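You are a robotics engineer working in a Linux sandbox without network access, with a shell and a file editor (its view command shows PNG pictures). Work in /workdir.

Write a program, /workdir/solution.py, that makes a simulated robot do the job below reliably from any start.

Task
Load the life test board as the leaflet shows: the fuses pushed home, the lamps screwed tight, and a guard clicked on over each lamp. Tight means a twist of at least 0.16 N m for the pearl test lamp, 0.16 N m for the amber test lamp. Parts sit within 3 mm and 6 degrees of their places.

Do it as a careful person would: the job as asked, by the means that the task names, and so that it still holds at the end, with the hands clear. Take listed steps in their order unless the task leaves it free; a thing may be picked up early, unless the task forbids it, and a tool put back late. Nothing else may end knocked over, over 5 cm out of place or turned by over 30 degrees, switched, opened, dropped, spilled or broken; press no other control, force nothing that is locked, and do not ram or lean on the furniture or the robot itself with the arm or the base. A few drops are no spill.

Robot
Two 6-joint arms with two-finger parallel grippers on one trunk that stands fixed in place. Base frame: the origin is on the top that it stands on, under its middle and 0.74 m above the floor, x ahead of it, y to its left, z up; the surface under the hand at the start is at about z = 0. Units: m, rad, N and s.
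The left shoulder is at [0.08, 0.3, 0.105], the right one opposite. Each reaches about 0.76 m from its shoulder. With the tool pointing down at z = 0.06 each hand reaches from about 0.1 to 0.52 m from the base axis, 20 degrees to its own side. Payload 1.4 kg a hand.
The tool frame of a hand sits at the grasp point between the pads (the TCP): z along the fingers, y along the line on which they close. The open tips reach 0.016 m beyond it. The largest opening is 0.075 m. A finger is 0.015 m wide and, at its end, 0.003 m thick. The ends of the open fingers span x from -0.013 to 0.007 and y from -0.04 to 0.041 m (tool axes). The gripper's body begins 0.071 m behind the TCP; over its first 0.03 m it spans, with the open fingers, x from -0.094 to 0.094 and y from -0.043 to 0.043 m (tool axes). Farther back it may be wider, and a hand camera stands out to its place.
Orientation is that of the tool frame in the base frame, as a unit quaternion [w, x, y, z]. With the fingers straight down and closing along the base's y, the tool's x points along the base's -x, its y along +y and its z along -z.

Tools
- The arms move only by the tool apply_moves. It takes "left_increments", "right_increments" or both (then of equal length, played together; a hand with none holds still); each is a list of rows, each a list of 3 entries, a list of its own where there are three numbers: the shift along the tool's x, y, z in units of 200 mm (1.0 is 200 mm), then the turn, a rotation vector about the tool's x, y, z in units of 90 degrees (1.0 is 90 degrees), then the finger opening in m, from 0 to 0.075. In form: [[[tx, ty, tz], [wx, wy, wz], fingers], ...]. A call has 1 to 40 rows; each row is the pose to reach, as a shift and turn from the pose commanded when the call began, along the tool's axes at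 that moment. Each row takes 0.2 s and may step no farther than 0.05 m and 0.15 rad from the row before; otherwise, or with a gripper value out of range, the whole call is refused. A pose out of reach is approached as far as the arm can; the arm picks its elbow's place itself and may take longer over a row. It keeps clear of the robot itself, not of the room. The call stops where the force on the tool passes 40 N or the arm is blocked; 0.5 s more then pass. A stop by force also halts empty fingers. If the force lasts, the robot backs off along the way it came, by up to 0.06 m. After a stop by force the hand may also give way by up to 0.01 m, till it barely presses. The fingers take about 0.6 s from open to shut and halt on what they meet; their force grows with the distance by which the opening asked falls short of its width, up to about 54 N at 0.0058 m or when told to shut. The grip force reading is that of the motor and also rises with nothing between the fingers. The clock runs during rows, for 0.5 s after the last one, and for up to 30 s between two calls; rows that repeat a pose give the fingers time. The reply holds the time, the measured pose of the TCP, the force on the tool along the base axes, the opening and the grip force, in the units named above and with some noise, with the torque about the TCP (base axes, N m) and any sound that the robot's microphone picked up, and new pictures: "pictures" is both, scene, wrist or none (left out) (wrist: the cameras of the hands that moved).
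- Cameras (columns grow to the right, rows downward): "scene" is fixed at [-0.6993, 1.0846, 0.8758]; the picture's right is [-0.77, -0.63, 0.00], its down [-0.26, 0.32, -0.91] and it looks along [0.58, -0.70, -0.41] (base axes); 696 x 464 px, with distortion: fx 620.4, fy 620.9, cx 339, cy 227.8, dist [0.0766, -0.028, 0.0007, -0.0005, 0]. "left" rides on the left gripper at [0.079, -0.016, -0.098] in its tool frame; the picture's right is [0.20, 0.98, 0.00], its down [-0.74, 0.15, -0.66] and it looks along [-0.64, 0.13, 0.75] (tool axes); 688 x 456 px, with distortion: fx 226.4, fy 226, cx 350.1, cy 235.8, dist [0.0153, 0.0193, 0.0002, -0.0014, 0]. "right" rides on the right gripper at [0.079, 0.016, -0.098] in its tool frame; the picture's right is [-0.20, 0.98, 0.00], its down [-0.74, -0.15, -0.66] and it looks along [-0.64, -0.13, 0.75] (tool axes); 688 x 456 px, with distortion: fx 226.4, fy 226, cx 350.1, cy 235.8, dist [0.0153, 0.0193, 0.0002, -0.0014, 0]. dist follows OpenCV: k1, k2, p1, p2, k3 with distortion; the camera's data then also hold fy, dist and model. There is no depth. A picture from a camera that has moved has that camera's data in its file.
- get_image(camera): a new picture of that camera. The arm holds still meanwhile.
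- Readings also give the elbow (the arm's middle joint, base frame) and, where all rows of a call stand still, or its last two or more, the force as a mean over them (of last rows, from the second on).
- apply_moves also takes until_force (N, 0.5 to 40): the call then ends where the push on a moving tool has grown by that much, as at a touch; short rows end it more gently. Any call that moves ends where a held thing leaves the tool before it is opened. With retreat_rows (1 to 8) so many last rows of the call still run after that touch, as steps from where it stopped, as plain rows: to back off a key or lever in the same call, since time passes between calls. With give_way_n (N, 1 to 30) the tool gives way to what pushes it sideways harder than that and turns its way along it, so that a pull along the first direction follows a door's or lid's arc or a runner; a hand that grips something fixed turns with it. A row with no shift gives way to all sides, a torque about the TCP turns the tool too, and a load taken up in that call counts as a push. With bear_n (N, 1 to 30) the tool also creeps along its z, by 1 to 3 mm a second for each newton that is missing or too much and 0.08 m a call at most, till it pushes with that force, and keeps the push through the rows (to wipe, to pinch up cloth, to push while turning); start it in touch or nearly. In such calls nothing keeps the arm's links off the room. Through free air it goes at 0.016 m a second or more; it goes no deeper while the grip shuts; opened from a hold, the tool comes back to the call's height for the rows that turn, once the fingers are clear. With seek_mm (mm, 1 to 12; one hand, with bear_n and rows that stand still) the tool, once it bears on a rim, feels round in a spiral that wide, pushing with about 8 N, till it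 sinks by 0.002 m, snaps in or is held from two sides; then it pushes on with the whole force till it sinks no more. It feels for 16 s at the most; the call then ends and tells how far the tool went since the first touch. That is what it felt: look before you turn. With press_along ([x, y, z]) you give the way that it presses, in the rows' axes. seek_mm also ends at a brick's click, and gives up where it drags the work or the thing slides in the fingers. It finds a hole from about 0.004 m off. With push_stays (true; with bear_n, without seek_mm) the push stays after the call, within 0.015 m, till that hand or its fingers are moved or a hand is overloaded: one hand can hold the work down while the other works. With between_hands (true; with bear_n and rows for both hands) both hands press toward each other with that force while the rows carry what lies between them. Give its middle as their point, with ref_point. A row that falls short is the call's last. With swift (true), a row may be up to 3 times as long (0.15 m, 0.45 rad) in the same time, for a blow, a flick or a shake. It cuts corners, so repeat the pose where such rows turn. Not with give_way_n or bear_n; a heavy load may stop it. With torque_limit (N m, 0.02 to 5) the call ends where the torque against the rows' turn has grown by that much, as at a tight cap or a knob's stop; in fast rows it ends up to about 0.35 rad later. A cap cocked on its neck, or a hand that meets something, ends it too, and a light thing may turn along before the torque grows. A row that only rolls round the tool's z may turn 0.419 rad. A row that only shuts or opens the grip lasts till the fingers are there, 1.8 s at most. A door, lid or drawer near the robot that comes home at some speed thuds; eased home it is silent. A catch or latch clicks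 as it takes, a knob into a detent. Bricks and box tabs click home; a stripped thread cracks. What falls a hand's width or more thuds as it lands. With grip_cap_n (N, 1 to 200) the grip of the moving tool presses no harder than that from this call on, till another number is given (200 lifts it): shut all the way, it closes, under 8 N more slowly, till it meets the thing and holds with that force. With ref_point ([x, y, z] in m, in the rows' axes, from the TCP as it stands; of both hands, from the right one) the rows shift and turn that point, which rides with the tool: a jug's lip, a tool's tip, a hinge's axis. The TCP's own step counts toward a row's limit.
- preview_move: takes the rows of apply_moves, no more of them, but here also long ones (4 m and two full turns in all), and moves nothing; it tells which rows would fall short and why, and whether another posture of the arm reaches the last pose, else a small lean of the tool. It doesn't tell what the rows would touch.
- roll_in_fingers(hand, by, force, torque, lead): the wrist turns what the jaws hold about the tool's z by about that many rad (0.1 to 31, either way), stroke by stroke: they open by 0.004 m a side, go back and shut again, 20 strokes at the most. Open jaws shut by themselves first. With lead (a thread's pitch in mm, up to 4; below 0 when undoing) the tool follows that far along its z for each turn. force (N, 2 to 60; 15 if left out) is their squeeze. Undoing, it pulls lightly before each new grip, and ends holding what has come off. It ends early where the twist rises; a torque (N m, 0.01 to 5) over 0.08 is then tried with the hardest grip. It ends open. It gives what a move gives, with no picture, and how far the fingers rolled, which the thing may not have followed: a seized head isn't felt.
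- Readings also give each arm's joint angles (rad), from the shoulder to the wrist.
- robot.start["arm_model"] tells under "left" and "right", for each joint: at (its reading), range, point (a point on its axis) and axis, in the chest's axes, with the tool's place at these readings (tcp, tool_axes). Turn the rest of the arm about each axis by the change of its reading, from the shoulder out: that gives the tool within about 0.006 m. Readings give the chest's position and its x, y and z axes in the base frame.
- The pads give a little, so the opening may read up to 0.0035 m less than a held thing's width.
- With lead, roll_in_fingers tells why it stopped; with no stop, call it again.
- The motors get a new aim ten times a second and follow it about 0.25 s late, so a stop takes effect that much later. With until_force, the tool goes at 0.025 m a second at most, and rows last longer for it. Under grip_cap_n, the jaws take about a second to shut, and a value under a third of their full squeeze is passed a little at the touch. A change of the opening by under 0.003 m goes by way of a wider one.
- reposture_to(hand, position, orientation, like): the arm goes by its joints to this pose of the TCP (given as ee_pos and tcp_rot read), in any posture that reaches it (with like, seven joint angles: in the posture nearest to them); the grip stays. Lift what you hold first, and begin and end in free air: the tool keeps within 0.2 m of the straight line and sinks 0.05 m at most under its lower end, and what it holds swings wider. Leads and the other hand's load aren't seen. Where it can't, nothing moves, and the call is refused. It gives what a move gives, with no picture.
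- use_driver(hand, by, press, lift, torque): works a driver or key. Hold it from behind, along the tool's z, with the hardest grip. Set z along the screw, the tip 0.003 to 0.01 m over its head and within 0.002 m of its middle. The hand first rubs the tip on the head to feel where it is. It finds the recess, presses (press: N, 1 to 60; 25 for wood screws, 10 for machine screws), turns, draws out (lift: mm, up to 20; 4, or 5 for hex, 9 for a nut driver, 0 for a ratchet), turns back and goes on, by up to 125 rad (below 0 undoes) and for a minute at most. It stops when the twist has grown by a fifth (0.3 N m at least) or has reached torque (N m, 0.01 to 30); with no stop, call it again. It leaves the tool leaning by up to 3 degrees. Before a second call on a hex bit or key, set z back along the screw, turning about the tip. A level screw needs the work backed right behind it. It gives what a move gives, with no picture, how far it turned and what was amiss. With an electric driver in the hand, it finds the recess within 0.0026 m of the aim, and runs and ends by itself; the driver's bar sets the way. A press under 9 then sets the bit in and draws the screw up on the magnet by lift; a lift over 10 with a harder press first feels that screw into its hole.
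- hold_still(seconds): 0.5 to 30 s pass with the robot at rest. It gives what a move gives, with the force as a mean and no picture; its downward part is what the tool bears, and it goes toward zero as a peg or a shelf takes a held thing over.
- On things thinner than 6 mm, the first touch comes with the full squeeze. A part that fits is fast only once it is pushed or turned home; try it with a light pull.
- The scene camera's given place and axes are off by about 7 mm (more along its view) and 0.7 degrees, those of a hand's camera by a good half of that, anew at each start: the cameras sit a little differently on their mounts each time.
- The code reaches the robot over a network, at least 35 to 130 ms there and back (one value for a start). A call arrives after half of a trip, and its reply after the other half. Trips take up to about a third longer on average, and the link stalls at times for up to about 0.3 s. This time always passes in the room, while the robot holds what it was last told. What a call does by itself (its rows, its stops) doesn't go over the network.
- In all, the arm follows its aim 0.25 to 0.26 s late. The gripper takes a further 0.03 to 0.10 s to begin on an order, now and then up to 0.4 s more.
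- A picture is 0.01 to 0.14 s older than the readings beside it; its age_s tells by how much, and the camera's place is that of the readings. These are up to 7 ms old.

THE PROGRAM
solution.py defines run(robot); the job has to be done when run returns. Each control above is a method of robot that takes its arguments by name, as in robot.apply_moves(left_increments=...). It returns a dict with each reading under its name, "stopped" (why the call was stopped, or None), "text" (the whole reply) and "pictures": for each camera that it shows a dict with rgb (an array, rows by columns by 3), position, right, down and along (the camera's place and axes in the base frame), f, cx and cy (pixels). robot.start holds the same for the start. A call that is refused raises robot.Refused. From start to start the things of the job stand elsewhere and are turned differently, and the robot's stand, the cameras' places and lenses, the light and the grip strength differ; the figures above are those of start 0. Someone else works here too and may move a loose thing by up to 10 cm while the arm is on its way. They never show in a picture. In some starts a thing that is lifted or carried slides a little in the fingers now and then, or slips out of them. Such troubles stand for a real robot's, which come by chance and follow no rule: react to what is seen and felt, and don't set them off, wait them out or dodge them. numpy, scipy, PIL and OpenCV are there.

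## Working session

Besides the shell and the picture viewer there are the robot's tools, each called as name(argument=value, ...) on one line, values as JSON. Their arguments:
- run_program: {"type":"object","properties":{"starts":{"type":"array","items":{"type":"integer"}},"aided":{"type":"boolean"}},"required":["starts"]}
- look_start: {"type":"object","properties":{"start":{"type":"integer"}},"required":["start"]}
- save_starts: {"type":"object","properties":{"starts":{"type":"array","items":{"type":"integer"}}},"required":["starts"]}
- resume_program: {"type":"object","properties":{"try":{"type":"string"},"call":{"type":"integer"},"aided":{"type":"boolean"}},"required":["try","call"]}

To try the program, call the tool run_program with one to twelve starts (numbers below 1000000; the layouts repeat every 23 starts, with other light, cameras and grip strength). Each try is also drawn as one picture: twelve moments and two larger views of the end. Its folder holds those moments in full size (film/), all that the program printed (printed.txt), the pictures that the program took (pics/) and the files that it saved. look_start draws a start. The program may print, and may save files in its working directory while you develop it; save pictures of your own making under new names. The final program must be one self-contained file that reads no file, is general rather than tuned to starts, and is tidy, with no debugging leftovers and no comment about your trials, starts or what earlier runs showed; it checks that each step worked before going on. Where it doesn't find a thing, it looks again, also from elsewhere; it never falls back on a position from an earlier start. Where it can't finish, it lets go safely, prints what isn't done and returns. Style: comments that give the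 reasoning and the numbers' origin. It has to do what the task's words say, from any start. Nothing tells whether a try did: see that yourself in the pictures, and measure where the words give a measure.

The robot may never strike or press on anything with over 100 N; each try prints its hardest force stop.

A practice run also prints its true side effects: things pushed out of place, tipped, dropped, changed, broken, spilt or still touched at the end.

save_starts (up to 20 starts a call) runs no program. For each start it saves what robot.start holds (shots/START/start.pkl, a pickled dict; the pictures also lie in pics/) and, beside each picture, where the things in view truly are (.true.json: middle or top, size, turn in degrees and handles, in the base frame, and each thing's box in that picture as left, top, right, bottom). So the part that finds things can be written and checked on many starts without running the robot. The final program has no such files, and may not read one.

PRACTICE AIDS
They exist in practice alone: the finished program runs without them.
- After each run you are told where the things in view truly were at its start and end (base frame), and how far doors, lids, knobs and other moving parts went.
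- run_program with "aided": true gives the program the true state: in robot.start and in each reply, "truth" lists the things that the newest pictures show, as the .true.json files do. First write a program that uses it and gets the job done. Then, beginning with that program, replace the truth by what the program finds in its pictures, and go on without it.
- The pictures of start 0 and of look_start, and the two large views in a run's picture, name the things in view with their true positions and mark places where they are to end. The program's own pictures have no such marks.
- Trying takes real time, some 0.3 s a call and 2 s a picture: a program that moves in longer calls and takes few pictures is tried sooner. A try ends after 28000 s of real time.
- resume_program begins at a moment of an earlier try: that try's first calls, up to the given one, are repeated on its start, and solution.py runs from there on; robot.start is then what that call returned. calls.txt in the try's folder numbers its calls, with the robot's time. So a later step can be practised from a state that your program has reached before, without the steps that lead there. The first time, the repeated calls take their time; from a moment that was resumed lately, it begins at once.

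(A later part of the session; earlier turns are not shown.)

run_program(starts=[23,25,26,30,31,32,33,34], aided=true)

```text
start 23: the program crashed; ended at 22 s after 15 calls; force stops 0; side effects: none; picture: runs/019_start23/film.png
truly, at the start (base frame, m): red fuse middle [0.187, -0.103, 0.023], turned -86.0 degrees; blue fuse middle [0.193, -0.199, 0.023], turned -86.0 degrees; red fuse middle [0.19, -0.151, 0.023], turned -86.0 degrees; red fuse middle [0.197, -0.247, 0.023], turned -86.0 degrees; blue fuse middle [0.184, -0.056, 0.023], turned -86.0 degrees; pearl test lamp middle [0.395, -0.558, 0.049], turned -78.0 degrees; amber test lamp middle [0.306, -0.499, 0.049], turned -78.0 degrees; pearl test lamp middle [0.461, -0.505, 0.049], turned -78.0 degrees; pearl test lamp middle [0.322, -0.573, 0.049], turned -78.0 degrees; amber test lamp middle [0.379, -0.483, 0.049], turned -78.0 degrees; wire guard middle [0.113, 0.084, 0.057], turned -99.0 degrees; wire guard middle [0.208, 0.101, 0.057], turned -67.0 degrees; wire guard middle [0.21, 0.205, 0.057], turned -88.0 degrees; wire guard middle [0.298, 0.085, 0.057], turned -107.0 degrees; wire guard middle [0.414, 0.091, 0.057], turned -108.0 degrees; small parts crate middle [0.62, 0.28, 0.045], turned -91.0 degrees
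truly, at the end (base frame, m): red fuse middle [0.187, -0.103, 0.023], turned -86.0 degrees; blue fuse middle [0.193, -0.199, 0.023], turned -86.0 degrees; red fuse middle [0.19, -0.151, 0.023], turned -86.0 degrees; red fuse middle [0.197, -0.247, 0.023], turned -86.0 degrees; blue fuse middle [0.184, -0.056, 0.023], turned -86.0 degrees; pearl test lamp middle [0.395, -0.558, 0.049], turned -78.0 degrees; amber test lamp middle [0.306, -0.499, 0.049], turned -78.0 degrees; pearl test lamp middle [0.461, -0.505, 0.049], turned -78.0 degrees; pearl test lamp middle [0.322, -0.573, 0.049], turned -78.0 degrees; amber test lamp middle [0.379, -0.483, 0.049], turned -78.0 degrees; wire guard middle [0.113, 0.084, 0.057], turned -99.0 degrees; wire guard middle [0.208, 0.101, 0.057], turned -67.0 degrees; wire guard middle [0.21, 0.205, 0.057], turned -88.0 degrees; wire guard middle [0.298, 0.085, 0.057], turned -107.0 degrees; wire guard middle [0.414, 0.091, 0.057], turned -108.0 degrees; fuse holding strip middle [0.19, -0.151, 0.009], turned -86.0 degrees
Traceback (most recent call last):
  File "solution.py", line 2248, in run
    try: _run(_Rec(robot))
         ~~~~^^^^^^^^^^^^^
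  File "solution.py", line 2191, in run
    b.survey(); pending=[]; travel=b.travel
    ~~~~~~~~^^
  File "solution.py", line 1700, in survey
    pictures += self.look_round(arm, looks)
                ~~~~~~~~~~~~~~~^^^^^^^^^^^^
  File "solution.py", line 1651, in look_round
    self.calibrate(arm, pictures)
    ~~~~~~~~~~~~~~^^^^^^^^^^^^^^^
  File "solution.py", line 1495, in calibrate
    self.learn_mount(arm, picture)
    ~~~~~~~~~~~~~~~~^^^^^^^^^^^^^^
  File "solution.py", line 1456, in learn_mount
    if calibration.learn(lambda x: inv(calibration.mount(x)), fit_with):
       ~~~~~~~~~~~~~~~~~^^^^^^^^^^^^^^^^^^^^^^^^^^^^^^^^^^^^^^^^^^^^^^^
  File "solution.py", line 950, in learn
    fit = fit_with(lambda d: moved(expected, d), 4 * H @ self.covariance @ H.T)
  File "solution.py", line 1453, in fit_with
    note("   fingers", arm.hand, fit.count, round(fit.share, 2), fit.x[:3] * 1e3)  #D
    ~~~~^^^^^^^^^^^^^^^^^^^^^^^^^^^^^^^^^^^^^^^^^^^^^^^^^^^^^^^^^^^^^^^^^^^^^^^^^
  File "solution.py", line 2221, in note
    print('[%d %.0fs]'%(len(_LOG)-1,_T[0]),*a,file=_TXT,flush=True)
    ~~~~~^^^^^^^^^^^^^^^^^^^^^^^^^^^^^^^^^^^^^^^^^^^^^^^^^^^^^^^^^^
TypeError: print() got an unexpected keyword argument 'file'

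During handling of the above exception, another exception occurred:

Traceback (most recent call last):
  File "solution.py", line 2249, in run
    except Exception: note(_tb.format_exc()); print(_tb.format_exc()[-600:])
                      ~~~~^^^^^^^^^^^^^^^^^^
  File "solution.py", line 2221, in note
    print('[%d %.0fs]'%(len(_LOG)-1,_T[0]),*a,file=_TXT,flush=True)
    ~~~~~^^^^^^^^^^^^^^^^^^^^^^^^^^^^^^^^^^^^^^^^^^^^^^^^^^^^^^^^^^
TypeError: print() got an unexpected keyword argument 'file'

start 25: the program crashed; ended at 22 s after 15 calls; force stops 0; side effects: none; picture: runs/019_start25/film.png
truly, at the start (base frame, m): red fuse middle [0.189, 0.377, 0.023], turned -89.0 degrees; blue fuse middle [0.191, 0.281, 0.023], turned -89.0 degrees; red fuse middle [0.19, 0.329, 0.023], turned -89.0 degrees; red fuse middle [0.191, 0.233, 0.023], turned -89.0 degrees; blue fuse middle [0.188, 0.425, 0.023], turned -89.0 degrees; pearl test lamp middle [0.351, -0.083, 0.049], turned -84.0 degrees; amber test lamp middle [0.269, -0.016, 0.049], turned -84.0 degrees; pearl test lamp middle [0.422, -0.037, 0.049], turned -84.0 degrees; amber test lamp middle [0.343, -0.007, 0.049], turned -84.0 degrees; wire guard middle [0.098, 0.671, 0.057], turned -78.0 degrees; wire guard middle [0.144, 0.557, 0.057], turned -73.0 degrees; wire guard middle [0.252, 0.687, 0.057], turned -125.0 degrees; wire guard middle [0.227, 0.582, 0.057], turned -89.0 degrees; wire guard middle [0.421, 0.56, 0.057], turned -128.0 degrees; leaflet middle [0.582, 0.377, 0.133], turned -92.0 degrees; fuse holding strip middle [0.19, 0.329, 0.009], turned -89.0 degrees
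truly, at the end (base frame, m): red fuse middle [0.189, 0.377, 0.023], turned -89.0 degrees; blue fuse middle [0.191, 0.281, 0.023], turned -89.0 degrees; red fuse middle [0.19, 0.329, 0.023], turned -89.0 degrees; red fuse middle [0.191, 0.233, 0.023], turned -89.0 degrees; blue fuse middle [0.188, 0.425, 0.023], turned -89.0 degrees; pearl test lamp middle [0.351, -0.083, 0.049], turned -84.0 degrees; amber test lamp middle [0.269, -0.016, 0.049], turned -84.0 degrees; pearl test lamp middle [0.422, -0.037, 0.049], turned -84.0 degrees; pearl test lamp middle [0.277, -0.091, 0.049], turned -84.0 degrees; amber test lamp middle [0.343, -0.007, 0.049], turned -84.0 degrees; wire guard middle [0.098, 0.671, 0.057], turned -78.0 degrees; wire guard middle [0.144, 0.557, 0.057], turned -73.0 degrees; wire guard middle [0.252, 0.687, 0.057], turned -125.0 degrees; wire guard middle [0.227, 0.582, 0.057], turned -89.0 degrees; wire guard middle [0.421, 0.56, 0.057], turned -128.0 degrees; lamp holding block middle [0.347, -0.045, 0.012], turned -84.0 degrees
Traceback (most recent call last):
  File "solution.py", line 2248, in run
    try: _run(_Rec(robot))
         ~~~~^^^^^^^^^^^^^
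  File "solution.py", line 2191, in run
    b.survey(); pending=[]; travel=b.travel
    ~~~~~~~~^^
  File "solution.py", line 1700, in survey
    pictures += self.look_round(arm, looks)
                ~~~~~~~~~~~~~~~^^^^^^^^^^^^
  File "solution.py", line 1651, in look_round
    self.calibrate(arm, pictures)
    ~~~~~~~~~~~~~~^^^^^^^^^^^^^^^
  File "solution.py", line 1495, in calibrate
    self.learn_mount(arm, picture)
    ~~~~~~~~~~~~~~~~^^^^^^^^^^^^^^
  File "solution.py", line 1456, in learn_mount
    if calibration.learn(lambda x: inv(calibration.mount(x)), fit_with):
       ~~~~~~~~~~~~~~~~~^^^^^^^^^^^^^^^^^^^^^^^^^^^^^^^^^^^^^^^^^^^^^^^
  File "solution.py", line 950, in learn
    fit = fit_with(lambda d: moved(expected, d), 4 * H @ self.covariance @ H.T)
  File "solution.py", line 1453, in fit_with
    note("   fingers", arm.hand, fit.count, round(fit.share, 2), fit.x[:3] * 1e3)  #D
    ~~~~^^^^^^^^^^^^^^^^^^^^^^^^^^^^^^^^^^^^^^^^^^^^^^^^^^^^^^^^^^^^^^^^^^^^^^^^^
  File "solution.py", line 2221, in note
    print('[%d %.0fs]'%(len(_LOG)-1,_T[0]),*a,file=_TXT,flush=True)
    ~~~~~^^^^^^^^^^^^^^^^^^^^^^^^^^^^^^^^^^^^^^^^^^^^^^^^^^^^^^^^^^
TypeError: print() got an unexpected keyword argument 'file'

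During handling of the above exception, another exception occurred:

Traceback (most recent call last):
  File "solution.py", line 2249, in run
    except Exception: note(_tb.format_exc()); print(_tb.format_exc()[-600:])
                      ~~~~^^^^^^^^^^^^^^^^^^
  File "solution.py", line 2221, in note
    print('[%d %.0fs]'%(len(_LOG)-1,_T[0]),*a,file=_TXT,flush=True)
    ~~~~~^^^^^^^^^^^^^^^^^^^^^^^^^^^^^^^^^^^^^^^^^^^^^^^^^^^^^^^^^^
TypeError: print() got an unexpected keyword argument 'file'

start 26: the program crashed; ended at 22 s after 15 calls; force stops 0; side effects: none; picture: runs/019_start26/film.png
truly, at the start (base frame, m): red fuse middle [0.15, -0.074, 0.023], turned -74.0 degrees; blue fuse middle [0.176, -0.166, 0.023], turned -74.0 degrees; red fuse middle [0.163, -0.12, 0.023], turned -74.0 degrees; red fuse middle [0.189, -0.213, 0.023], turned -74.0 degrees; blue fuse middle [0.137, -0.028, 0.023], turned -74.0 degrees; pearl test lamp middle [0.395, -0.582, 0.049], turned -56.0 degrees; amber test lamp middle [0.29, -0.562, 0.049], turned -56.0 degrees; pearl test lamp middle [0.435, -0.508, 0.049], turned -56.0 degrees; pearl test lamp middle [0.333, -0.624, 0.049], turned -56.0 degrees; amber test lamp middle [0.352, -0.519, 0.049], turned -56.0 degrees; wire guard middle [0.115, 0.094, 0.057], turned -82.0 degrees; wire guard middle [0.225, 0.055, 0.057], turned -89.0 degrees; wire guard middle [0.227, 0.202, 0.057], turned -65.0 degrees; wire guard middle [0.428, 0.018, 0.057], turned -94.0 degrees; wire guard middle [0.417, 0.108, 0.057], turned -81.0 degrees; small parts crate middle [0.62, 0.28, 0.045], turned -91.0 degrees
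truly, at the end (base frame, m): red fuse middle [0.15, -0.074, 0.023], turned -74.0 degrees; blue fuse middle [0.176, -0.166, 0.023], turned -74.0 degrees; red fuse middle [0.163, -0.12, 0.023], turned -74.0 degrees; red fuse middle [0.189, -0.213, 0.023], turned -74.0 degrees; blue fuse middle [0.137, -0.028, 0.023], turned -74.0 degrees; pearl test lamp middle [0.395, -0.582, 0.049], turned -56.0 degrees; amber test lamp middle [0.29, -0.562, 0.049], turned -56.0 degrees; pearl test lamp middle [0.435, -0.508, 0.049], turned -56.0 degrees; pearl test lamp middle [0.333, -0.624, 0.049], turned -56.0 degrees; amber test lamp middle [0.352, -0.519, 0.049], turned -56.0 degrees; wire guard middle [0.115, 0.094, 0.057], turned -82.0 degrees; wire guard middle [0.225, 0.055, 0.057], turned -89.0 degrees; wire guard middle [0.227, 0.202, 0.057], turned -65.0 degrees; wire guard middle [0.428, 0.018, 0.057], turned -94.0 degrees; wire guard middle [0.417, 0.108, 0.057], turned -81.0 degrees; fuse holding strip middle [0.163, -0.12, 0.009], turned -74.0 degrees
Traceback (most recent call last):
  File "solution.py", line 2248, in run
    try: _run(_Rec(robot))
         ~~~~^^^^^^^^^^^^^
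  File "solution.py", line 2191, in run
    b.survey(); pending=[]; travel=b.travel
    ~~~~~~~~^^
  File "solution.py", line 1700, in survey
    pictures += self.look_round(arm, looks)
                ~~~~~~~~~~~~~~~^^^^^^^^^^^^
  File "solution.py", line 1651, in look_round
    self.calibrate(arm, pictures)
    ~~~~~~~~~~~~~~^^^^^^^^^^^^^^^
  File "solution.py", line 1495, in calibrate
    self.learn_mount(arm, picture)
    ~~~~~~~~~~~~~~~~^^^^^^^^^^^^^^
  File "solution.py", line 1456, in learn_mount
    if calibration.learn(lambda x: inv(calibration.mount(x)), fit_with):
       ~~~~~~~~~~~~~~~~~^^^^^^^^^^^^^^^^^^^^^^^^^^^^^^^^^^^^^^^^^^^^^^^
  File "solution.py", line 950, in learn
    fit = fit_with(lambda d: moved(expected, d), 4 * H @ self.covariance @ H.T)
  File "solution.py", line 1453, in fit_with
    note("   fingers", arm.hand, fit.count, round(fit.share, 2), fit.x[:3] * 1e3)  #D
    ~~~~^^^^^^^^^^^^^^^^^^^^^^^^^^^^^^^^^^^^^^^^^^^^^^^^^^^^^^^^^^^^^^^^^^^^^^^^^
  File "solution.py", line 2221, in note
    print('[%d %.0fs]'%(len(_LOG)-1,_T[0]),*a,file=_TXT,flush=True)
    ~~~~~^^^^^^^^^^^^^^^^^^^^^^^^^^^^^^^^^^^^^^^^^^^^^^^^^^^^^^^^^^
TypeError: print() got an unexpected keyword argument 'file'

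During handling of the above exception, another exception occurred:

Traceback (most recent call last):
  File "solution.py", line 2249, in run
    except Exception: note(_tb.format_exc()); print(_tb.format_exc()[-600:])
                      ~~~~^^^^^^^^^^^^^^^^^^
  File "solution.py", line 2221, in note
    print('[%d %.0fs]'%(len(_LOG)-1,_T[0]),*a,file=_TXT,flush=True)
    ~~~~~^^^^^^^^^^^^^^^^^^^^^^^^^^^^^^^^^^^^^^^^^^^^^^^^^^^^^^^^^^
TypeError: print() got an unexpected keyword argument 'file'

start 30: the program crashed; ended at 23 s after 15 calls; force stops 0; side effects: none; picture: runs/019_start30/film.png
truly, at the start (base frame, m): red fuse middle [0.154, 0.121, 0.023], turned -109.0 degrees; blue fuse middle [0.123, 0.03, 0.023], turned -109.0 degrees; red fuse middle [0.138, 0.076, 0.023], turned -109.0 degrees; red fuse middle [0.107, -0.015, 0.023], turned -109.0 degrees; blue fuse middle [0.17, 0.167, 0.023], turned -109.0 degrees; pearl test lamp middle [0.441, -0.265, 0.049], turned -71.0 degrees; amber test lamp middle [0.345, -0.219, 0.049], turned -71.0 degrees; pearl test lamp middle [0.499, -0.205, 0.049], turned -71.0 degrees; pearl test lamp middle [0.371, -0.29, 0.049], turned -71.0 degrees; amber test lamp middle [0.416, -0.194, 0.049], turned -71.0 degrees; wire guard middle [0.138, 0.472, 0.057], turned -62.0 degrees; wire guard middle [0.189, 0.305, 0.057], turned -103.0 degrees; wire guard middle [0.244, 0.479, 0.057], turned -84.0 degrees; wire guard middle [0.272, 0.36, 0.057], turned -95.0 degrees; wire guard middle [0.361, 0.438, 0.057], turned -83.0 degrees; lamp holding block middle [0.429, -0.23, 0.012], turned -71.0 degrees
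truly, at the end (base frame, m): red fuse middle [0.154, 0.121, 0.023], turned -109.0 degrees; blue fuse middle [0.123, 0.03, 0.023], turned -109.0 degrees; red fuse middle [0.138, 0.076, 0.023], turned -109.0 degrees; red fuse middle [0.107, -0.015, 0.023], turned -109.0 degrees; blue fuse middle [0.17, 0.167, 0.023], turned -109.0 degrees; pearl test lamp middle [0.441, -0.265, 0.049], turned -71.0 degrees; amber test lamp middle [0.345, -0.219, 0.049], turned -71.0 degrees; pearl test lamp middle [0.499, -0.205, 0.049], turned -71.0 degrees; pearl test lamp middle [0.371, -0.29, 0.049], turned -71.0 degrees; amber test lamp middle [0.416, -0.194, 0.049], turned -71.0 degrees; wire guard middle [0.138, 0.472, 0.057], turned -62.0 degrees; wire guard middle [0.189, 0.305, 0.057], turned -103.0 degrees; wire guard middle [0.272, 0.36, 0.057], turned -95.0 degrees; wire guard middle [0.361, 0.438, 0.057], turned -83.0 degrees; fuse holding strip middle [0.138, 0.076, 0.009], turned -109.0 degrees; leaflet middle [0.541, 0.184, 0.133], turned -91.0 degrees
Traceback (most recent call last):
  File "solution.py", line 2248, in run
    try: _run(_Rec(robot))
         ~~~~^^^^^^^^^^^^^
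  File "solution.py", line 2191, in run
    b.survey(); pending=[]; travel=b.travel
    ~~~~~~~~^^
  File "solution.py", line 1700, in survey
    pictures += self.look_round(arm, looks)
                ~~~~~~~~~~~~~~~^^^^^^^^^^^^
  File "solution.py", line 1651, in look_round
    self.calibrate(arm, pictures)
    ~~~~~~~~~~~~~~^^^^^^^^^^^^^^^
  File "solution.py", line 1495, in calibrate
    self.learn_mount(arm, picture)
    ~~~~~~~~~~~~~~~~^^^^^^^^^^^^^^
  File "solution.py", line 1456, in learn_mount
    if calibration.learn(lambda x: inv(calibration.mount(x)), fit_with):
       ~~~~~~~~~~~~~~~~~^^^^^^^^^^^^^^^^^^^^^^^^^^^^^^^^^^^^^^^^^^^^^^^
  File "solution.py", line 950, in learn
    fit = fit_with(lambda d: moved(expected, d), 4 * H @ self.covariance @ H.T)
  File "solution.py", line 1453, in fit_with
    note("   fingers", arm.hand, fit.count, round(fit.share, 2), fit.x[:3] * 1e3)  #D
    ~~~~^^^^^^^^^^^^^^^^^^^^^^^^^^^^^^^^^^^^^^^^^^^^^^^^^^^^^^^^^^^^^^^^^^^^^^^^^
  File "solution.py", line 2221, in note
    print('[%d %.0fs]'%(len(_LOG)-1,_T[0]),*a,file=_TXT,flush=True)
    ~~~~~^^^^^^^^^^^^^^^^^^^^^^^^^^^^^^^^^^^^^^^^^^^^^^^^^^^^^^^^^^
TypeError: print() got an unexpected keyword argument 'file'

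During handling of the above exception, another exception occurred:

Traceback (most recent call last):
  File "solution.py", line 2249, in run
    except Exception: note(_tb.format_exc()); print(_tb.format_exc()[-600:])
                      ~~~~^^^^^^^^^^^^^^^^^^
  File "solution.py", line 2221, in note
    print('[%d %.0fs]'%(len(_LOG)-1,_T[0]),*a,file=_TXT,flush=True)
    ~~~~~^^^^^^^^^^^^^^^^^^^^^^^^^^^^^^^^^^^^^^^^^^^^^^^^^^^^^^^^^^
TypeError: print() got an unexpected keyword argument 'file'

start 31: the program crashed; ended at 21 s after 15 calls; force stops 0; side effects: none; picture: runs/019_start31/film.png
truly, at the start (base frame, m): red fuse middle [0.18, -0.064, 0.023], turned -91.0 degrees; blue fuse middle [0.178, -0.16, 0.023], turned -91.0 degrees; red fuse middle [0.179, -0.112, 0.023], turned -91.0 degrees; red fuse middle [0.177, -0.208, 0.023], turned -91.0 degrees; blue fuse middle [0.181, -0.016, 0.023], turned -91.0 degrees; pearl test lamp middle [0.319, -0.555, 0.049], turned -90.0 degrees; amber test lamp middle [0.243, -0.479, 0.049], turned -90.0 degrees; pearl test lamp middle [0.394, -0.516, 0.049], turned -90.0 degrees; pearl test lamp middle [0.244, -0.555, 0.049], turned -90.0 degrees; amber test lamp middle [0.318, -0.479, 0.049], turned -90.0 degrees; wire guard middle [0.106, 0.158, 0.057], turned -74.0 degrees; wire guard middle [0.14, 0.069, 0.057], turned -83.0 degrees; wire guard middle [0.271, 0.161, 0.057], turned -54.0 degrees; wire guard middle [0.309, 0.064, 0.057], turned -92.0 degrees; wire guard middle [0.444, 0.134, 0.057], turned -122.0 degrees; lamp holding block middle [0.319, -0.517, 0.012], turned -90.0 degrees
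truly, at the end (base frame, m): red fuse middle [0.18, -0.064, 0.023], turned -91.0 degrees; blue fuse middle [0.178, -0.16, 0.023], turned -91.0 degrees; red fuse middle [0.179, -0.112, 0.023], turned -91.0 degrees; red fuse middle [0.177, -0.208, 0.023], turned -91.0 degrees; blue fuse middle [0.181, -0.016, 0.023], turned -91.0 degrees; pearl test lamp middle [0.319, -0.555, 0.049], turned -90.0 degrees; amber test lamp middle [0.243, -0.479, 0.049], turned -90.0 degrees; pearl test lamp middle [0.394, -0.516, 0.049], turned -90.0 degrees; pearl test lamp middle [0.244, -0.555, 0.049], turned -90.0 degrees; amber test lamp middle [0.318, -0.479, 0.049], turned -90.0 degrees; wire guard middle [0.106, 0.158, 0.057], turned -74.0 degrees; wire guard middle [0.14, 0.069, 0.057], turned -83.0 degrees; wire guard middle [0.271, 0.161, 0.057], turned -54.0 degrees; wire guard middle [0.309, 0.064, 0.057], turned -92.0 degrees; wire guard middle [0.444, 0.134, 0.057], turned -122.0 degrees; fuse holding strip middle [0.179, -0.112, 0.009], turned -91.0 degrees
Traceback (most recent call last):
  File "solution.py", line 2248, in run
    try: _run(_Rec(robot))
         ~~~~^^^^^^^^^^^^^
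  File "solution.py", line 2191, in run
    b.survey(); pending=[]; travel=b.travel
    ~~~~~~~~^^
  File "solution.py", line 1700, in survey
    pictures += self.look_round(arm, looks)
                ~~~~~~~~~~~~~~~^^^^^^^^^^^^
  File "solution.py", line 1651, in look_round
    self.calibrate(arm, pictures)
    ~~~~~~~~~~~~~~^^^^^^^^^^^^^^^
  File "solution.py", line 1495, in calibrate
    self.learn_mount(arm, picture)
    ~~~~~~~~~~~~~~~~^^^^^^^^^^^^^^
  File "solution.py", line 1456, in learn_mount
    if calibration.learn(lambda x: inv(calibration.mount(x)), fit_with):
       ~~~~~~~~~~~~~~~~~^^^^^^^^^^^^^^^^^^^^^^^^^^^^^^^^^^^^^^^^^^^^^^^
  File "solution.py", line 950, in learn
    fit = fit_with(lambda d: moved(expected, d), 4 * H @ self.covariance @ H.T)
  File "solution.py", line 1453, in fit_with
    note("   fingers", arm.hand, fit.count, round(fit.share, 2), fit.x[:3] * 1e3)  #D
    ~~~~^^^^^^^^^^^^^^^^^^^^^^^^^^^^^^^^^^^^^^^^^^^^^^^^^^^^^^^^^^^^^^^^^^^^^^^^^
  File "solution.py", line 2221, in note
    print('[%d %.0fs]'%(len(_LOG)-1,_T[0]),*a,file=_TXT,flush=True)
    ~~~~~^^^^^^^^^^^^^^^^^^^^^^^^^^^^^^^^^^^^^^^^^^^^^^^^^^^^^^^^^^
TypeError: print() got an unexpected keyword argument 'file'

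During handling of the above exception, another exception occurred:

Traceback (most recent call last):
  File "solution.py", line 2249, in run
    except Exception: note(_tb.format_exc()); print(_tb.format_exc()[-600:])
                      ~~~~^^^^^^^^^^^^^^^^^^
  File "solution.py", line 2221, in note
    print('[%d %.0fs]'%(len(_LOG)-1,_T[0]),*a,file=_TXT,flush=True)
    ~~~~~^^^^^^^^^^^^^^^^^^^^^^^^^^^^^^^^^^^^^^^^^^^^^^^^^^^^^^^^^^
TypeError: print() got an unexpected keyword argument 'file'

start 32: the program crashed; ended at 22 s after 15 calls; force stops 0; side effects: none; picture: runs/019_start32/film.png
truly, at the start (base frame, m): red fuse middle [0.16, -0.089, 0.023], turned -93.0 degrees; blue fuse middle [0.156, -0.185, 0.023], turned -93.0 degrees; red fuse middle [0.158, -0.137, 0.023], turned -93.0 degrees; red fuse middle [0.153, -0.233, 0.023], turned -93.0 degrees; blue fuse middle [0.163, -0.041, 0.023], turned -93.0 degrees; pearl test lamp middle [0.198, -0.559, 0.049], turned -114.0 degrees; amber test lamp middle [0.161, -0.459, 0.049], turned -114.0 degrees; pearl test lamp middle [0.282, -0.555, 0.049], turned -114.0 degrees; pearl test lamp middle [0.13, -0.528, 0.049], turned -114.0 degrees; amber test lamp middle [0.23, -0.489, 0.049], turned -114.0 degrees; wire guard middle [0.117, 0.13, 0.057], turned -55.0 degrees; wire guard middle [0.161, 0.036, 0.057], turned -93.0 degrees; wire guard middle [0.252, 0.208, 0.057], turned -84.0 degrees; wire guard middle [0.245, 0.093, 0.057], turned -78.0 degrees; wire guard middle [0.463, 0.139, 0.057], turned -83.0 degrees; leaflet middle [0.523, -0.15, 0.133], turned -87.0 degrees
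truly, at the end (base frame, m): red fuse middle [0.16, -0.089, 0.023], turned -93.0 degrees; blue fuse middle [0.156, -0.185, 0.023], turned -93.0 degrees; red fuse middle [0.158, -0.137, 0.023], turned -93.0 degrees; red fuse middle [0.153, -0.233, 0.023], turned -93.0 degrees; blue fuse middle [0.163, -0.041, 0.023], turned -93.0 degrees; pearl test lamp middle [0.198, -0.559, 0.049], turned -114.0 degrees; amber test lamp middle [0.161, -0.459, 0.049], turned -114.0 degrees; pearl test lamp middle [0.282, -0.555, 0.049], turned -114.0 degrees; pearl test lamp middle [0.13, -0.528, 0.049], turned -114.0 degrees; amber test lamp middle [0.23, -0.489, 0.049], turned -114.0 degrees; wire guard middle [0.117, 0.13, 0.057], turned -55.0 degrees; wire guard middle [0.161, 0.036, 0.057], turned -93.0 degrees; wire guard middle [0.252, 0.208, 0.057], turned -84.0 degrees; wire guard middle [0.245, 0.093, 0.057], turned -78.0 degrees; wire guard middle [0.463, 0.139, 0.057], turned -83.0 degrees; lamp holding block middle [0.214, -0.524, 0.012], turned -114.0 degrees
Traceback (most recent call last):
  File "solution.py", line 2248, in run
    try: _run(_Rec(robot))
         ~~~~^^^^^^^^^^^^^
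  File "solution.py", line 2191, in run
    b.survey(); pending=[]; travel=b.travel
    ~~~~~~~~^^
  File "solution.py", line 1700, in survey
    pictures += self.look_round(arm, looks)
                ~~~~~~~~~~~~~~~^^^^^^^^^^^^
  File "solution.py", line 1651, in look_round
    self.calibrate(arm, pictures)
    ~~~~~~~~~~~~~~^^^^^^^^^^^^^^^
  File "solution.py", line 1495, in calibrate
    self.learn_mount(arm, picture)
    ~~~~~~~~~~~~~~~~^^^^^^^^^^^^^^
  File "solution.py", line 1456, in learn_mount
    if calibration.learn(lambda x: inv(calibration.mount(x)), fit_with):
       ~~~~~~~~~~~~~~~~~^^^^^^^^^^^^^^^^^^^^^^^^^^^^^^^^^^^^^^^^^^^^^^^
  File "solution.py", line 950, in learn
    fit = fit_with(lambda d: moved(expected, d), 4 * H @ self.covariance @ H.T)
  File "solution.py", line 1453, in fit_with
    note("   fingers", arm.hand, fit.count, round(fit.share, 2), fit.x[:3] * 1e3)  #D
    ~~~~^^^^^^^^^^^^^^^^^^^^^^^^^^^^^^^^^^^^^^^^^^^^^^^^^^^^^^^^^^^^^^^^^^^^^^^^^
  File "solution.py", line 2221, in note
    print('[%d %.0fs]'%(len(_LOG)-1,_T[0]),*a,file=_TXT,flush=True)
    ~~~~~^^^^^^^^^^^^^^^^^^^^^^^^^^^^^^^^^^^^^^^^^^^^^^^^^^^^^^^^^^
TypeError: print() got an unexpected keyword argument 'file'

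During handling of the above exception, another exception occurred:

Traceback (most recent call last):
  File "solution.py", line 2249, in run
    except Exception: note(_tb.format_exc()); print(_tb.format_exc()[-600:])
                      ~~~~^^^^^^^^^^^^^^^^^^
  File "solution.py", line 2221, in note
    print('[%d %.0fs]'%(len(_LOG)-1,_T[0]),*a,file=_TXT,flush=True)
    ~~~~~^^^^^^^^^^^^^^^^^^^^^^^^^^^^^^^^^^^^^^^^^^^^^^^^^^^^^^^^^^
TypeError: print() got an unexpected keyword argument 'file'

start 33: the program crashed; ended at 22 s after 15 calls; force stops 0; side effects: none; picture: runs/019_start33/film.png
truly, at the start (base frame, m): red fuse middle [0.175, -0.081, 0.023], turned -104.0 degrees; blue fuse middle [0.152, -0.174, 0.023], turned -104.0 degrees; red fuse middle [0.164, -0.127, 0.023], turned -104.0 degrees; red fuse middle [0.141, -0.221, 0.023], turned -104.0 degrees; blue fuse middle [0.187, -0.034, 0.023], turned -104.0 degrees; pearl test lamp middle [0.392, -0.552, 0.049], turned -91.0 degrees; amber test lamp middle [0.319, -0.475, 0.049], turned -91.0 degrees; pearl test lamp middle [0.468, -0.515, 0.049], turned -91.0 degrees; pearl test lamp middle [0.317, -0.551, 0.049], turned -91.0 degrees; amber test lamp middle [0.394, -0.476, 0.049], turned -91.0 degrees; wire guard middle [0.172, 0.189, 0.057], turned -93.0 degrees; wire guard middle [0.113, 0.057, 0.057], turned -61.0 degrees; wire guard middle [0.208, 0.108, 0.057], turned -88.0 degrees; wire guard middle [0.306, 0.089, 0.057], turned -79.0 degrees; wire guard middle [0.447, 0.119, 0.057], turned -73.0 degrees; small parts crate middle [0.62, 0.28, 0.045], turned -91.0 degrees
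truly, at the end (base frame, m): red fuse middle [0.175, -0.081, 0.023], turned -104.0 degrees; blue fuse middle [0.152, -0.174, 0.023], turned -104.0 degrees; red fuse middle [0.164, -0.127, 0.023], turned -104.0 degrees; red fuse middle [0.141, -0.221, 0.023], turned -104.0 degrees; blue fuse middle [0.187, -0.034, 0.023], turned -104.0 degrees; pearl test lamp middle [0.392, -0.552, 0.049], turned -91.0 degrees; amber test lamp middle [0.319, -0.475, 0.049], turned -91.0 degrees; pearl test lamp middle [0.468, -0.515, 0.049], turned -91.0 degrees; pearl test lamp middle [0.317, -0.551, 0.049], turned -91.0 degrees; amber test lamp middle [0.394, -0.476, 0.049], turned -91.0 degrees; wire guard middle [0.172, 0.189, 0.057], turned -93.0 degrees; wire guard middle [0.113, 0.057, 0.057], turned -61.0 degrees; wire guard middle [0.208, 0.108, 0.057], turned -88.0 degrees; wire guard middle [0.306, 0.089, 0.057], turned -79.0 degrees; wire guard middle [0.447, 0.119, 0.057], turned -73.0 degrees; fuse holding strip middle [0.164, -0.127, 0.009], turned -104.0 degrees
Traceback (most recent call last):
  File "solution.py", line 2248, in run
    try: _run(_Rec(robot))
         ~~~~^^^^^^^^^^^^^
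  File "solution.py", line 2191, in run
    b.survey(); pending=[]; travel=b.travel
    ~~~~~~~~^^
  File "solution.py", line 1700, in survey
    pictures += self.look_round(arm, looks)
                ~~~~~~~~~~~~~~~^^^^^^^^^^^^
  File "solution.py", line 1651, in look_round
    self.calibrate(arm, pictures)
    ~~~~~~~~~~~~~~^^^^^^^^^^^^^^^
  File "solution.py", line 1495, in calibrate
    self.learn_mount(arm, picture)
    ~~~~~~~~~~~~~~~~^^^^^^^^^^^^^^
  File "solution.py", line 1456, in learn_mount
    if calibration.learn(lambda x: inv(calibration.mount(x)), fit_with):
       ~~~~~~~~~~~~~~~~~^^^^^^^^^^^^^^^^^^^^^^^^^^^^^^^^^^^^^^^^^^^^^^^
  File "solution.py", line 950, in learn
    fit = fit_with(lambda d: moved(expected, d), 4 * H @ self.covariance @ H.T)
  File "solution.py", line 1453, in fit_with
    note("   fingers", arm.hand, fit.count, round(fit.share, 2), fit.x[:3] * 1e3)  #D
    ~~~~^^^^^^^^^^^^^^^^^^^^^^^^^^^^^^^^^^^^^^^^^^^^^^^^^^^^^^^^^^^^^^^^^^^^^^^^^
  File "solution.py", line 2221, in note
    print('[%d %.0fs]'%(len(_LOG)-1,_T[0]),*a,file=_TXT,flush=True)
    ~~~~~^^^^^^^^^^^^^^^^^^^^^^^^^^^^^^^^^^^^^^^^^^^^^^^^^^^^^^^^^^
TypeError: print() got an unexpected keyword argument 'file'

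During handling of the above exception, another exception occurred:

Traceback (most recent call last):
  File "solution.py", line 2249, in run
    except Exception: note(_tb.format_exc()); print(_tb.format_exc()[-600:])
                      ~~~~^^^^^^^^^^^^^^^^^^
  File "solution.py", line 2221, in note
    print('[%d %.0fs]'%(len(_LOG)-1,_T[0]),*a,file=_TXT,flush=True)
    ~~~~~^^^^^^^^^^^^^^^^^^^^^^^^^^^^^^^^^^^^^^^^^^^^^^^^^^^^^^^^^^
TypeError: print() got an unexpected keyword argument 'file'

start 34: the program crashed; ended at 22 s after 15 calls; force stops 0; side effects: none; picture: runs/019_start34/film.png
truly, at the start (base frame, m): red fuse middle [0.174, 0.178, 0.023], turned -104.0 degrees; blue fuse middle [0.151, 0.084, 0.023], turned -104.0 degrees; red fuse middle [0.162, 0.131, 0.023], turned -104.0 degrees; red fuse middle [0.139, 0.038, 0.023], turned -104.0 degrees; blue fuse middle [0.185, 0.224, 0.023], turned -104.0 degrees; pearl test lamp middle [0.264, -0.222, 0.049], turned -118.0 degrees; amber test lamp middle [0.234, -0.12, 0.049], turned -118.0 degrees; pearl test lamp middle [0.348, -0.224, 0.049], turned -118.0 degrees; wire guard middle [0.183, 0.343, 0.057], turned -99.0 degrees; wire guard middle [0.209, 0.516, 0.057], turned -77.0 degrees; wire guard middle [0.297, 0.466, 0.057], turned -76.0 degrees; wire guard middle [0.381, 0.444, 0.057], turned -84.0 degrees; leaflet middle [0.553, 0.257, 0.133], turned -84.0 degrees; lamp holding block middle [0.282, -0.189, 0.012], turned -118.0 degrees; fuse holding strip middle [0.162, 0.131, 0.009], turned -104.0 degrees; small parts crate middle [0.62, 0.63, 0.045], turned -91.0 degrees
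truly, at the end (base frame, m): red fuse middle [0.174, 0.178, 0.023], turned -104.0 degrees; blue fuse middle [0.151, 0.084, 0.023], turned -104.0 degrees; red fuse middle [0.162, 0.131, 0.023], turned -104.0 degrees; red fuse middle [0.139, 0.038, 0.023], turned -104.0 degrees; blue fuse middle [0.185, 0.224, 0.023], turned -104.0 degrees; pearl test lamp middle [0.264, -0.222, 0.049], turned -118.0 degrees; amber test lamp middle [0.234, -0.12, 0.049], turned -118.0 degrees; pearl test lamp middle [0.348, -0.224, 0.049], turned -118.0 degrees; pearl test lamp middle [0.198, -0.187, 0.049], turned -118.0 degrees; amber test lamp middle [0.3, -0.155, 0.049], turned -118.0 degrees; wire guard middle [0.183, 0.343, 0.057], turned -99.0 degrees; wire guard middle [0.209, 0.516, 0.057], turned -77.0 degrees; wire guard middle [0.297, 0.466, 0.057], turned -76.0 degrees; wire guard middle [0.381, 0.444, 0.057], turned -84.0 degrees; fuse holding strip middle [0.162, 0.131, 0.009], turned -104.0 degrees; lamp holding block middle [0.282, -0.189, 0.012], turned -118.0 degrees
Traceback (most recent call last):
  File "solution.py", line 2248, in run
    try: _run(_Rec(robot))
         ~~~~^^^^^^^^^^^^^
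  File "solution.py", line 2191, in run
    b.survey(); pending=[]; travel=b.travel
    ~~~~~~~~^^
  File "solution.py", line 1700, in survey
    pictures += self.look_round(arm, looks)
                ~~~~~~~~~~~~~~~^^^^^^^^^^^^
  File "solution.py", line 1651, in look_round
    self.calibrate(arm, pictures)
    ~~~~~~~~~~~~~~^^^^^^^^^^^^^^^
  File "solution.py", line 1495, in calibrate
    self.learn_mount(arm, picture)
    ~~~~~~~~~~~~~~~~^^^^^^^^^^^^^^
  File "solution.py", line 1456, in learn_mount
    if calibration.learn(lambda x: inv(calibration.mount(x)), fit_with):
       ~~~~~~~~~~~~~~~~~^^^^^^^^^^^^^^^^^^^^^^^^^^^^^^^^^^^^^^^^^^^^^^^
  File "solution.py", line 950, in learn
    fit = fit_with(lambda d: moved(expected, d), 4 * H @ self.covariance @ H.T)
  File "solution.py", line 1453, in fit_with
    note("   fingers", arm.hand, fit.count, round(fit.share, 2), fit.x[:3] * 1e3)  #D
    ~~~~^^^^^^^^^^^^^^^^^^^^^^^^^^^^^^^^^^^^^^^^^^^^^^^^^^^^^^^^^^^^^^^^^^^^^^^^^
  File "solution.py", line 2221, in note
    print('[%d %.0fs]'%(len(_LOG)-1,_T[0]),*a,file=_TXT,flush=True)
    ~~~~~^^^^^^^^^^^^^^^^^^^^^^^^^^^^^^^^^^^^^^^^^^^^^^^^^^^^^^^^^^
TypeError: print() got an unexpected keyword argument 'file'

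During handling of the above exception, another exception occurred:

Traceback (most recent call last):
  File "solution.py", line 2249, in run
    except Exception: note(_tb.format_exc()); print(_tb.format_exc()[-600:])
                      ~~~~^^^^^^^^^^^^^^^^^^
  File "solution.py", line 2221, in note
    print('[%d %.0fs]'%(len(_LOG)-1,_T[0]),*a,file=_TXT,flush=True)
    ~~~~~^^^^^^^^^^^^^^^^^^^^^^^^^^^^^^^^^^^^^^^^^^^^^^^^^^^^^^^^^^
TypeError: print() got an unexpected keyword argument 'file'
```

```bash
cd /workdir && cat dev/x7.py && cat dev/mk.sh && wc -l src/* && ls runs | tail -5
```

```text
def run(robot):
    job=Job(robot); b=job.bench; rng=np.random.default_rng(int(robot.start['pictures']['scene']['f']*100))
    for a in b.arms: a.relax()
    b.survey(); pending=[]; travel=b.travel
    def slippery(arm,goal,opening=None):
        if arm.held and pending:
            pending.clear(); f=arm.follow
            def cut(route,**kw):
                P=np.vstack([arm.q,route]); s=rng.uniform(.2,.97)*(len(P)-1); i=int(s)
                return f(list(P[1:i+1])+[P[i]+(s-i)*(P[i+1]-P[i])],**kw)
            arm.follow=cut
            try: travel(arm,goal,opening)
            finally: arm.follow=f
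            arm.grip(arm.opening+.012); arm.follow([arm.joints_leaning(shift(0,0,.02)@arm.tool)]); arm.grip(0)
        travel(arm,goal,opening)
    b.travel=slippery; out=[]
    for kind in KINDS:
        st=int(rng.integers(5)); pending.append(1); job.dead_ends=0
        for _ in range(16):
            there=b.part_at(kind,st)
            if job.dead_ends>1 or (there and (there.done or kind is Lamp)): break
            job.step(kind,st)
        out.append('%s:%s%s%s'%(kind.name,'ok' if there else 'FAIL','+fallen'*sum(p.fallen for p in b.parts if isinstance(p,kind)),'+missing'*sum(k is kind for k,c in b.missing())))
        if any(a.held for a in b.arms): break
    note('NOTE',*out); print(*out)
_print=print
def print(*a):
    if not str(a[0]).startswith('Station'): _print(*a)
#!/bin/bash
# dev build: all modules with the trace lines, an optional experiment, and the recorder
cd /workdir; cat src/[a-z]_*.py ${1:+dev/$1} dev/rec.py > solution.py; python3 -m py_compile solution.py; date
   126 src/a_geom.py
   220 src/b_cam.py
    98 src/c_board.py
   341 src/d_parts.py
   446 src/e_arm.py
   138 src/f_plan.py
   345 src/g_bench.py
   141 src/h_job.py
   331 src/i_run.py
  2186 total
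019_start30
019_start31
019_start32
019_start33
019_start34
```

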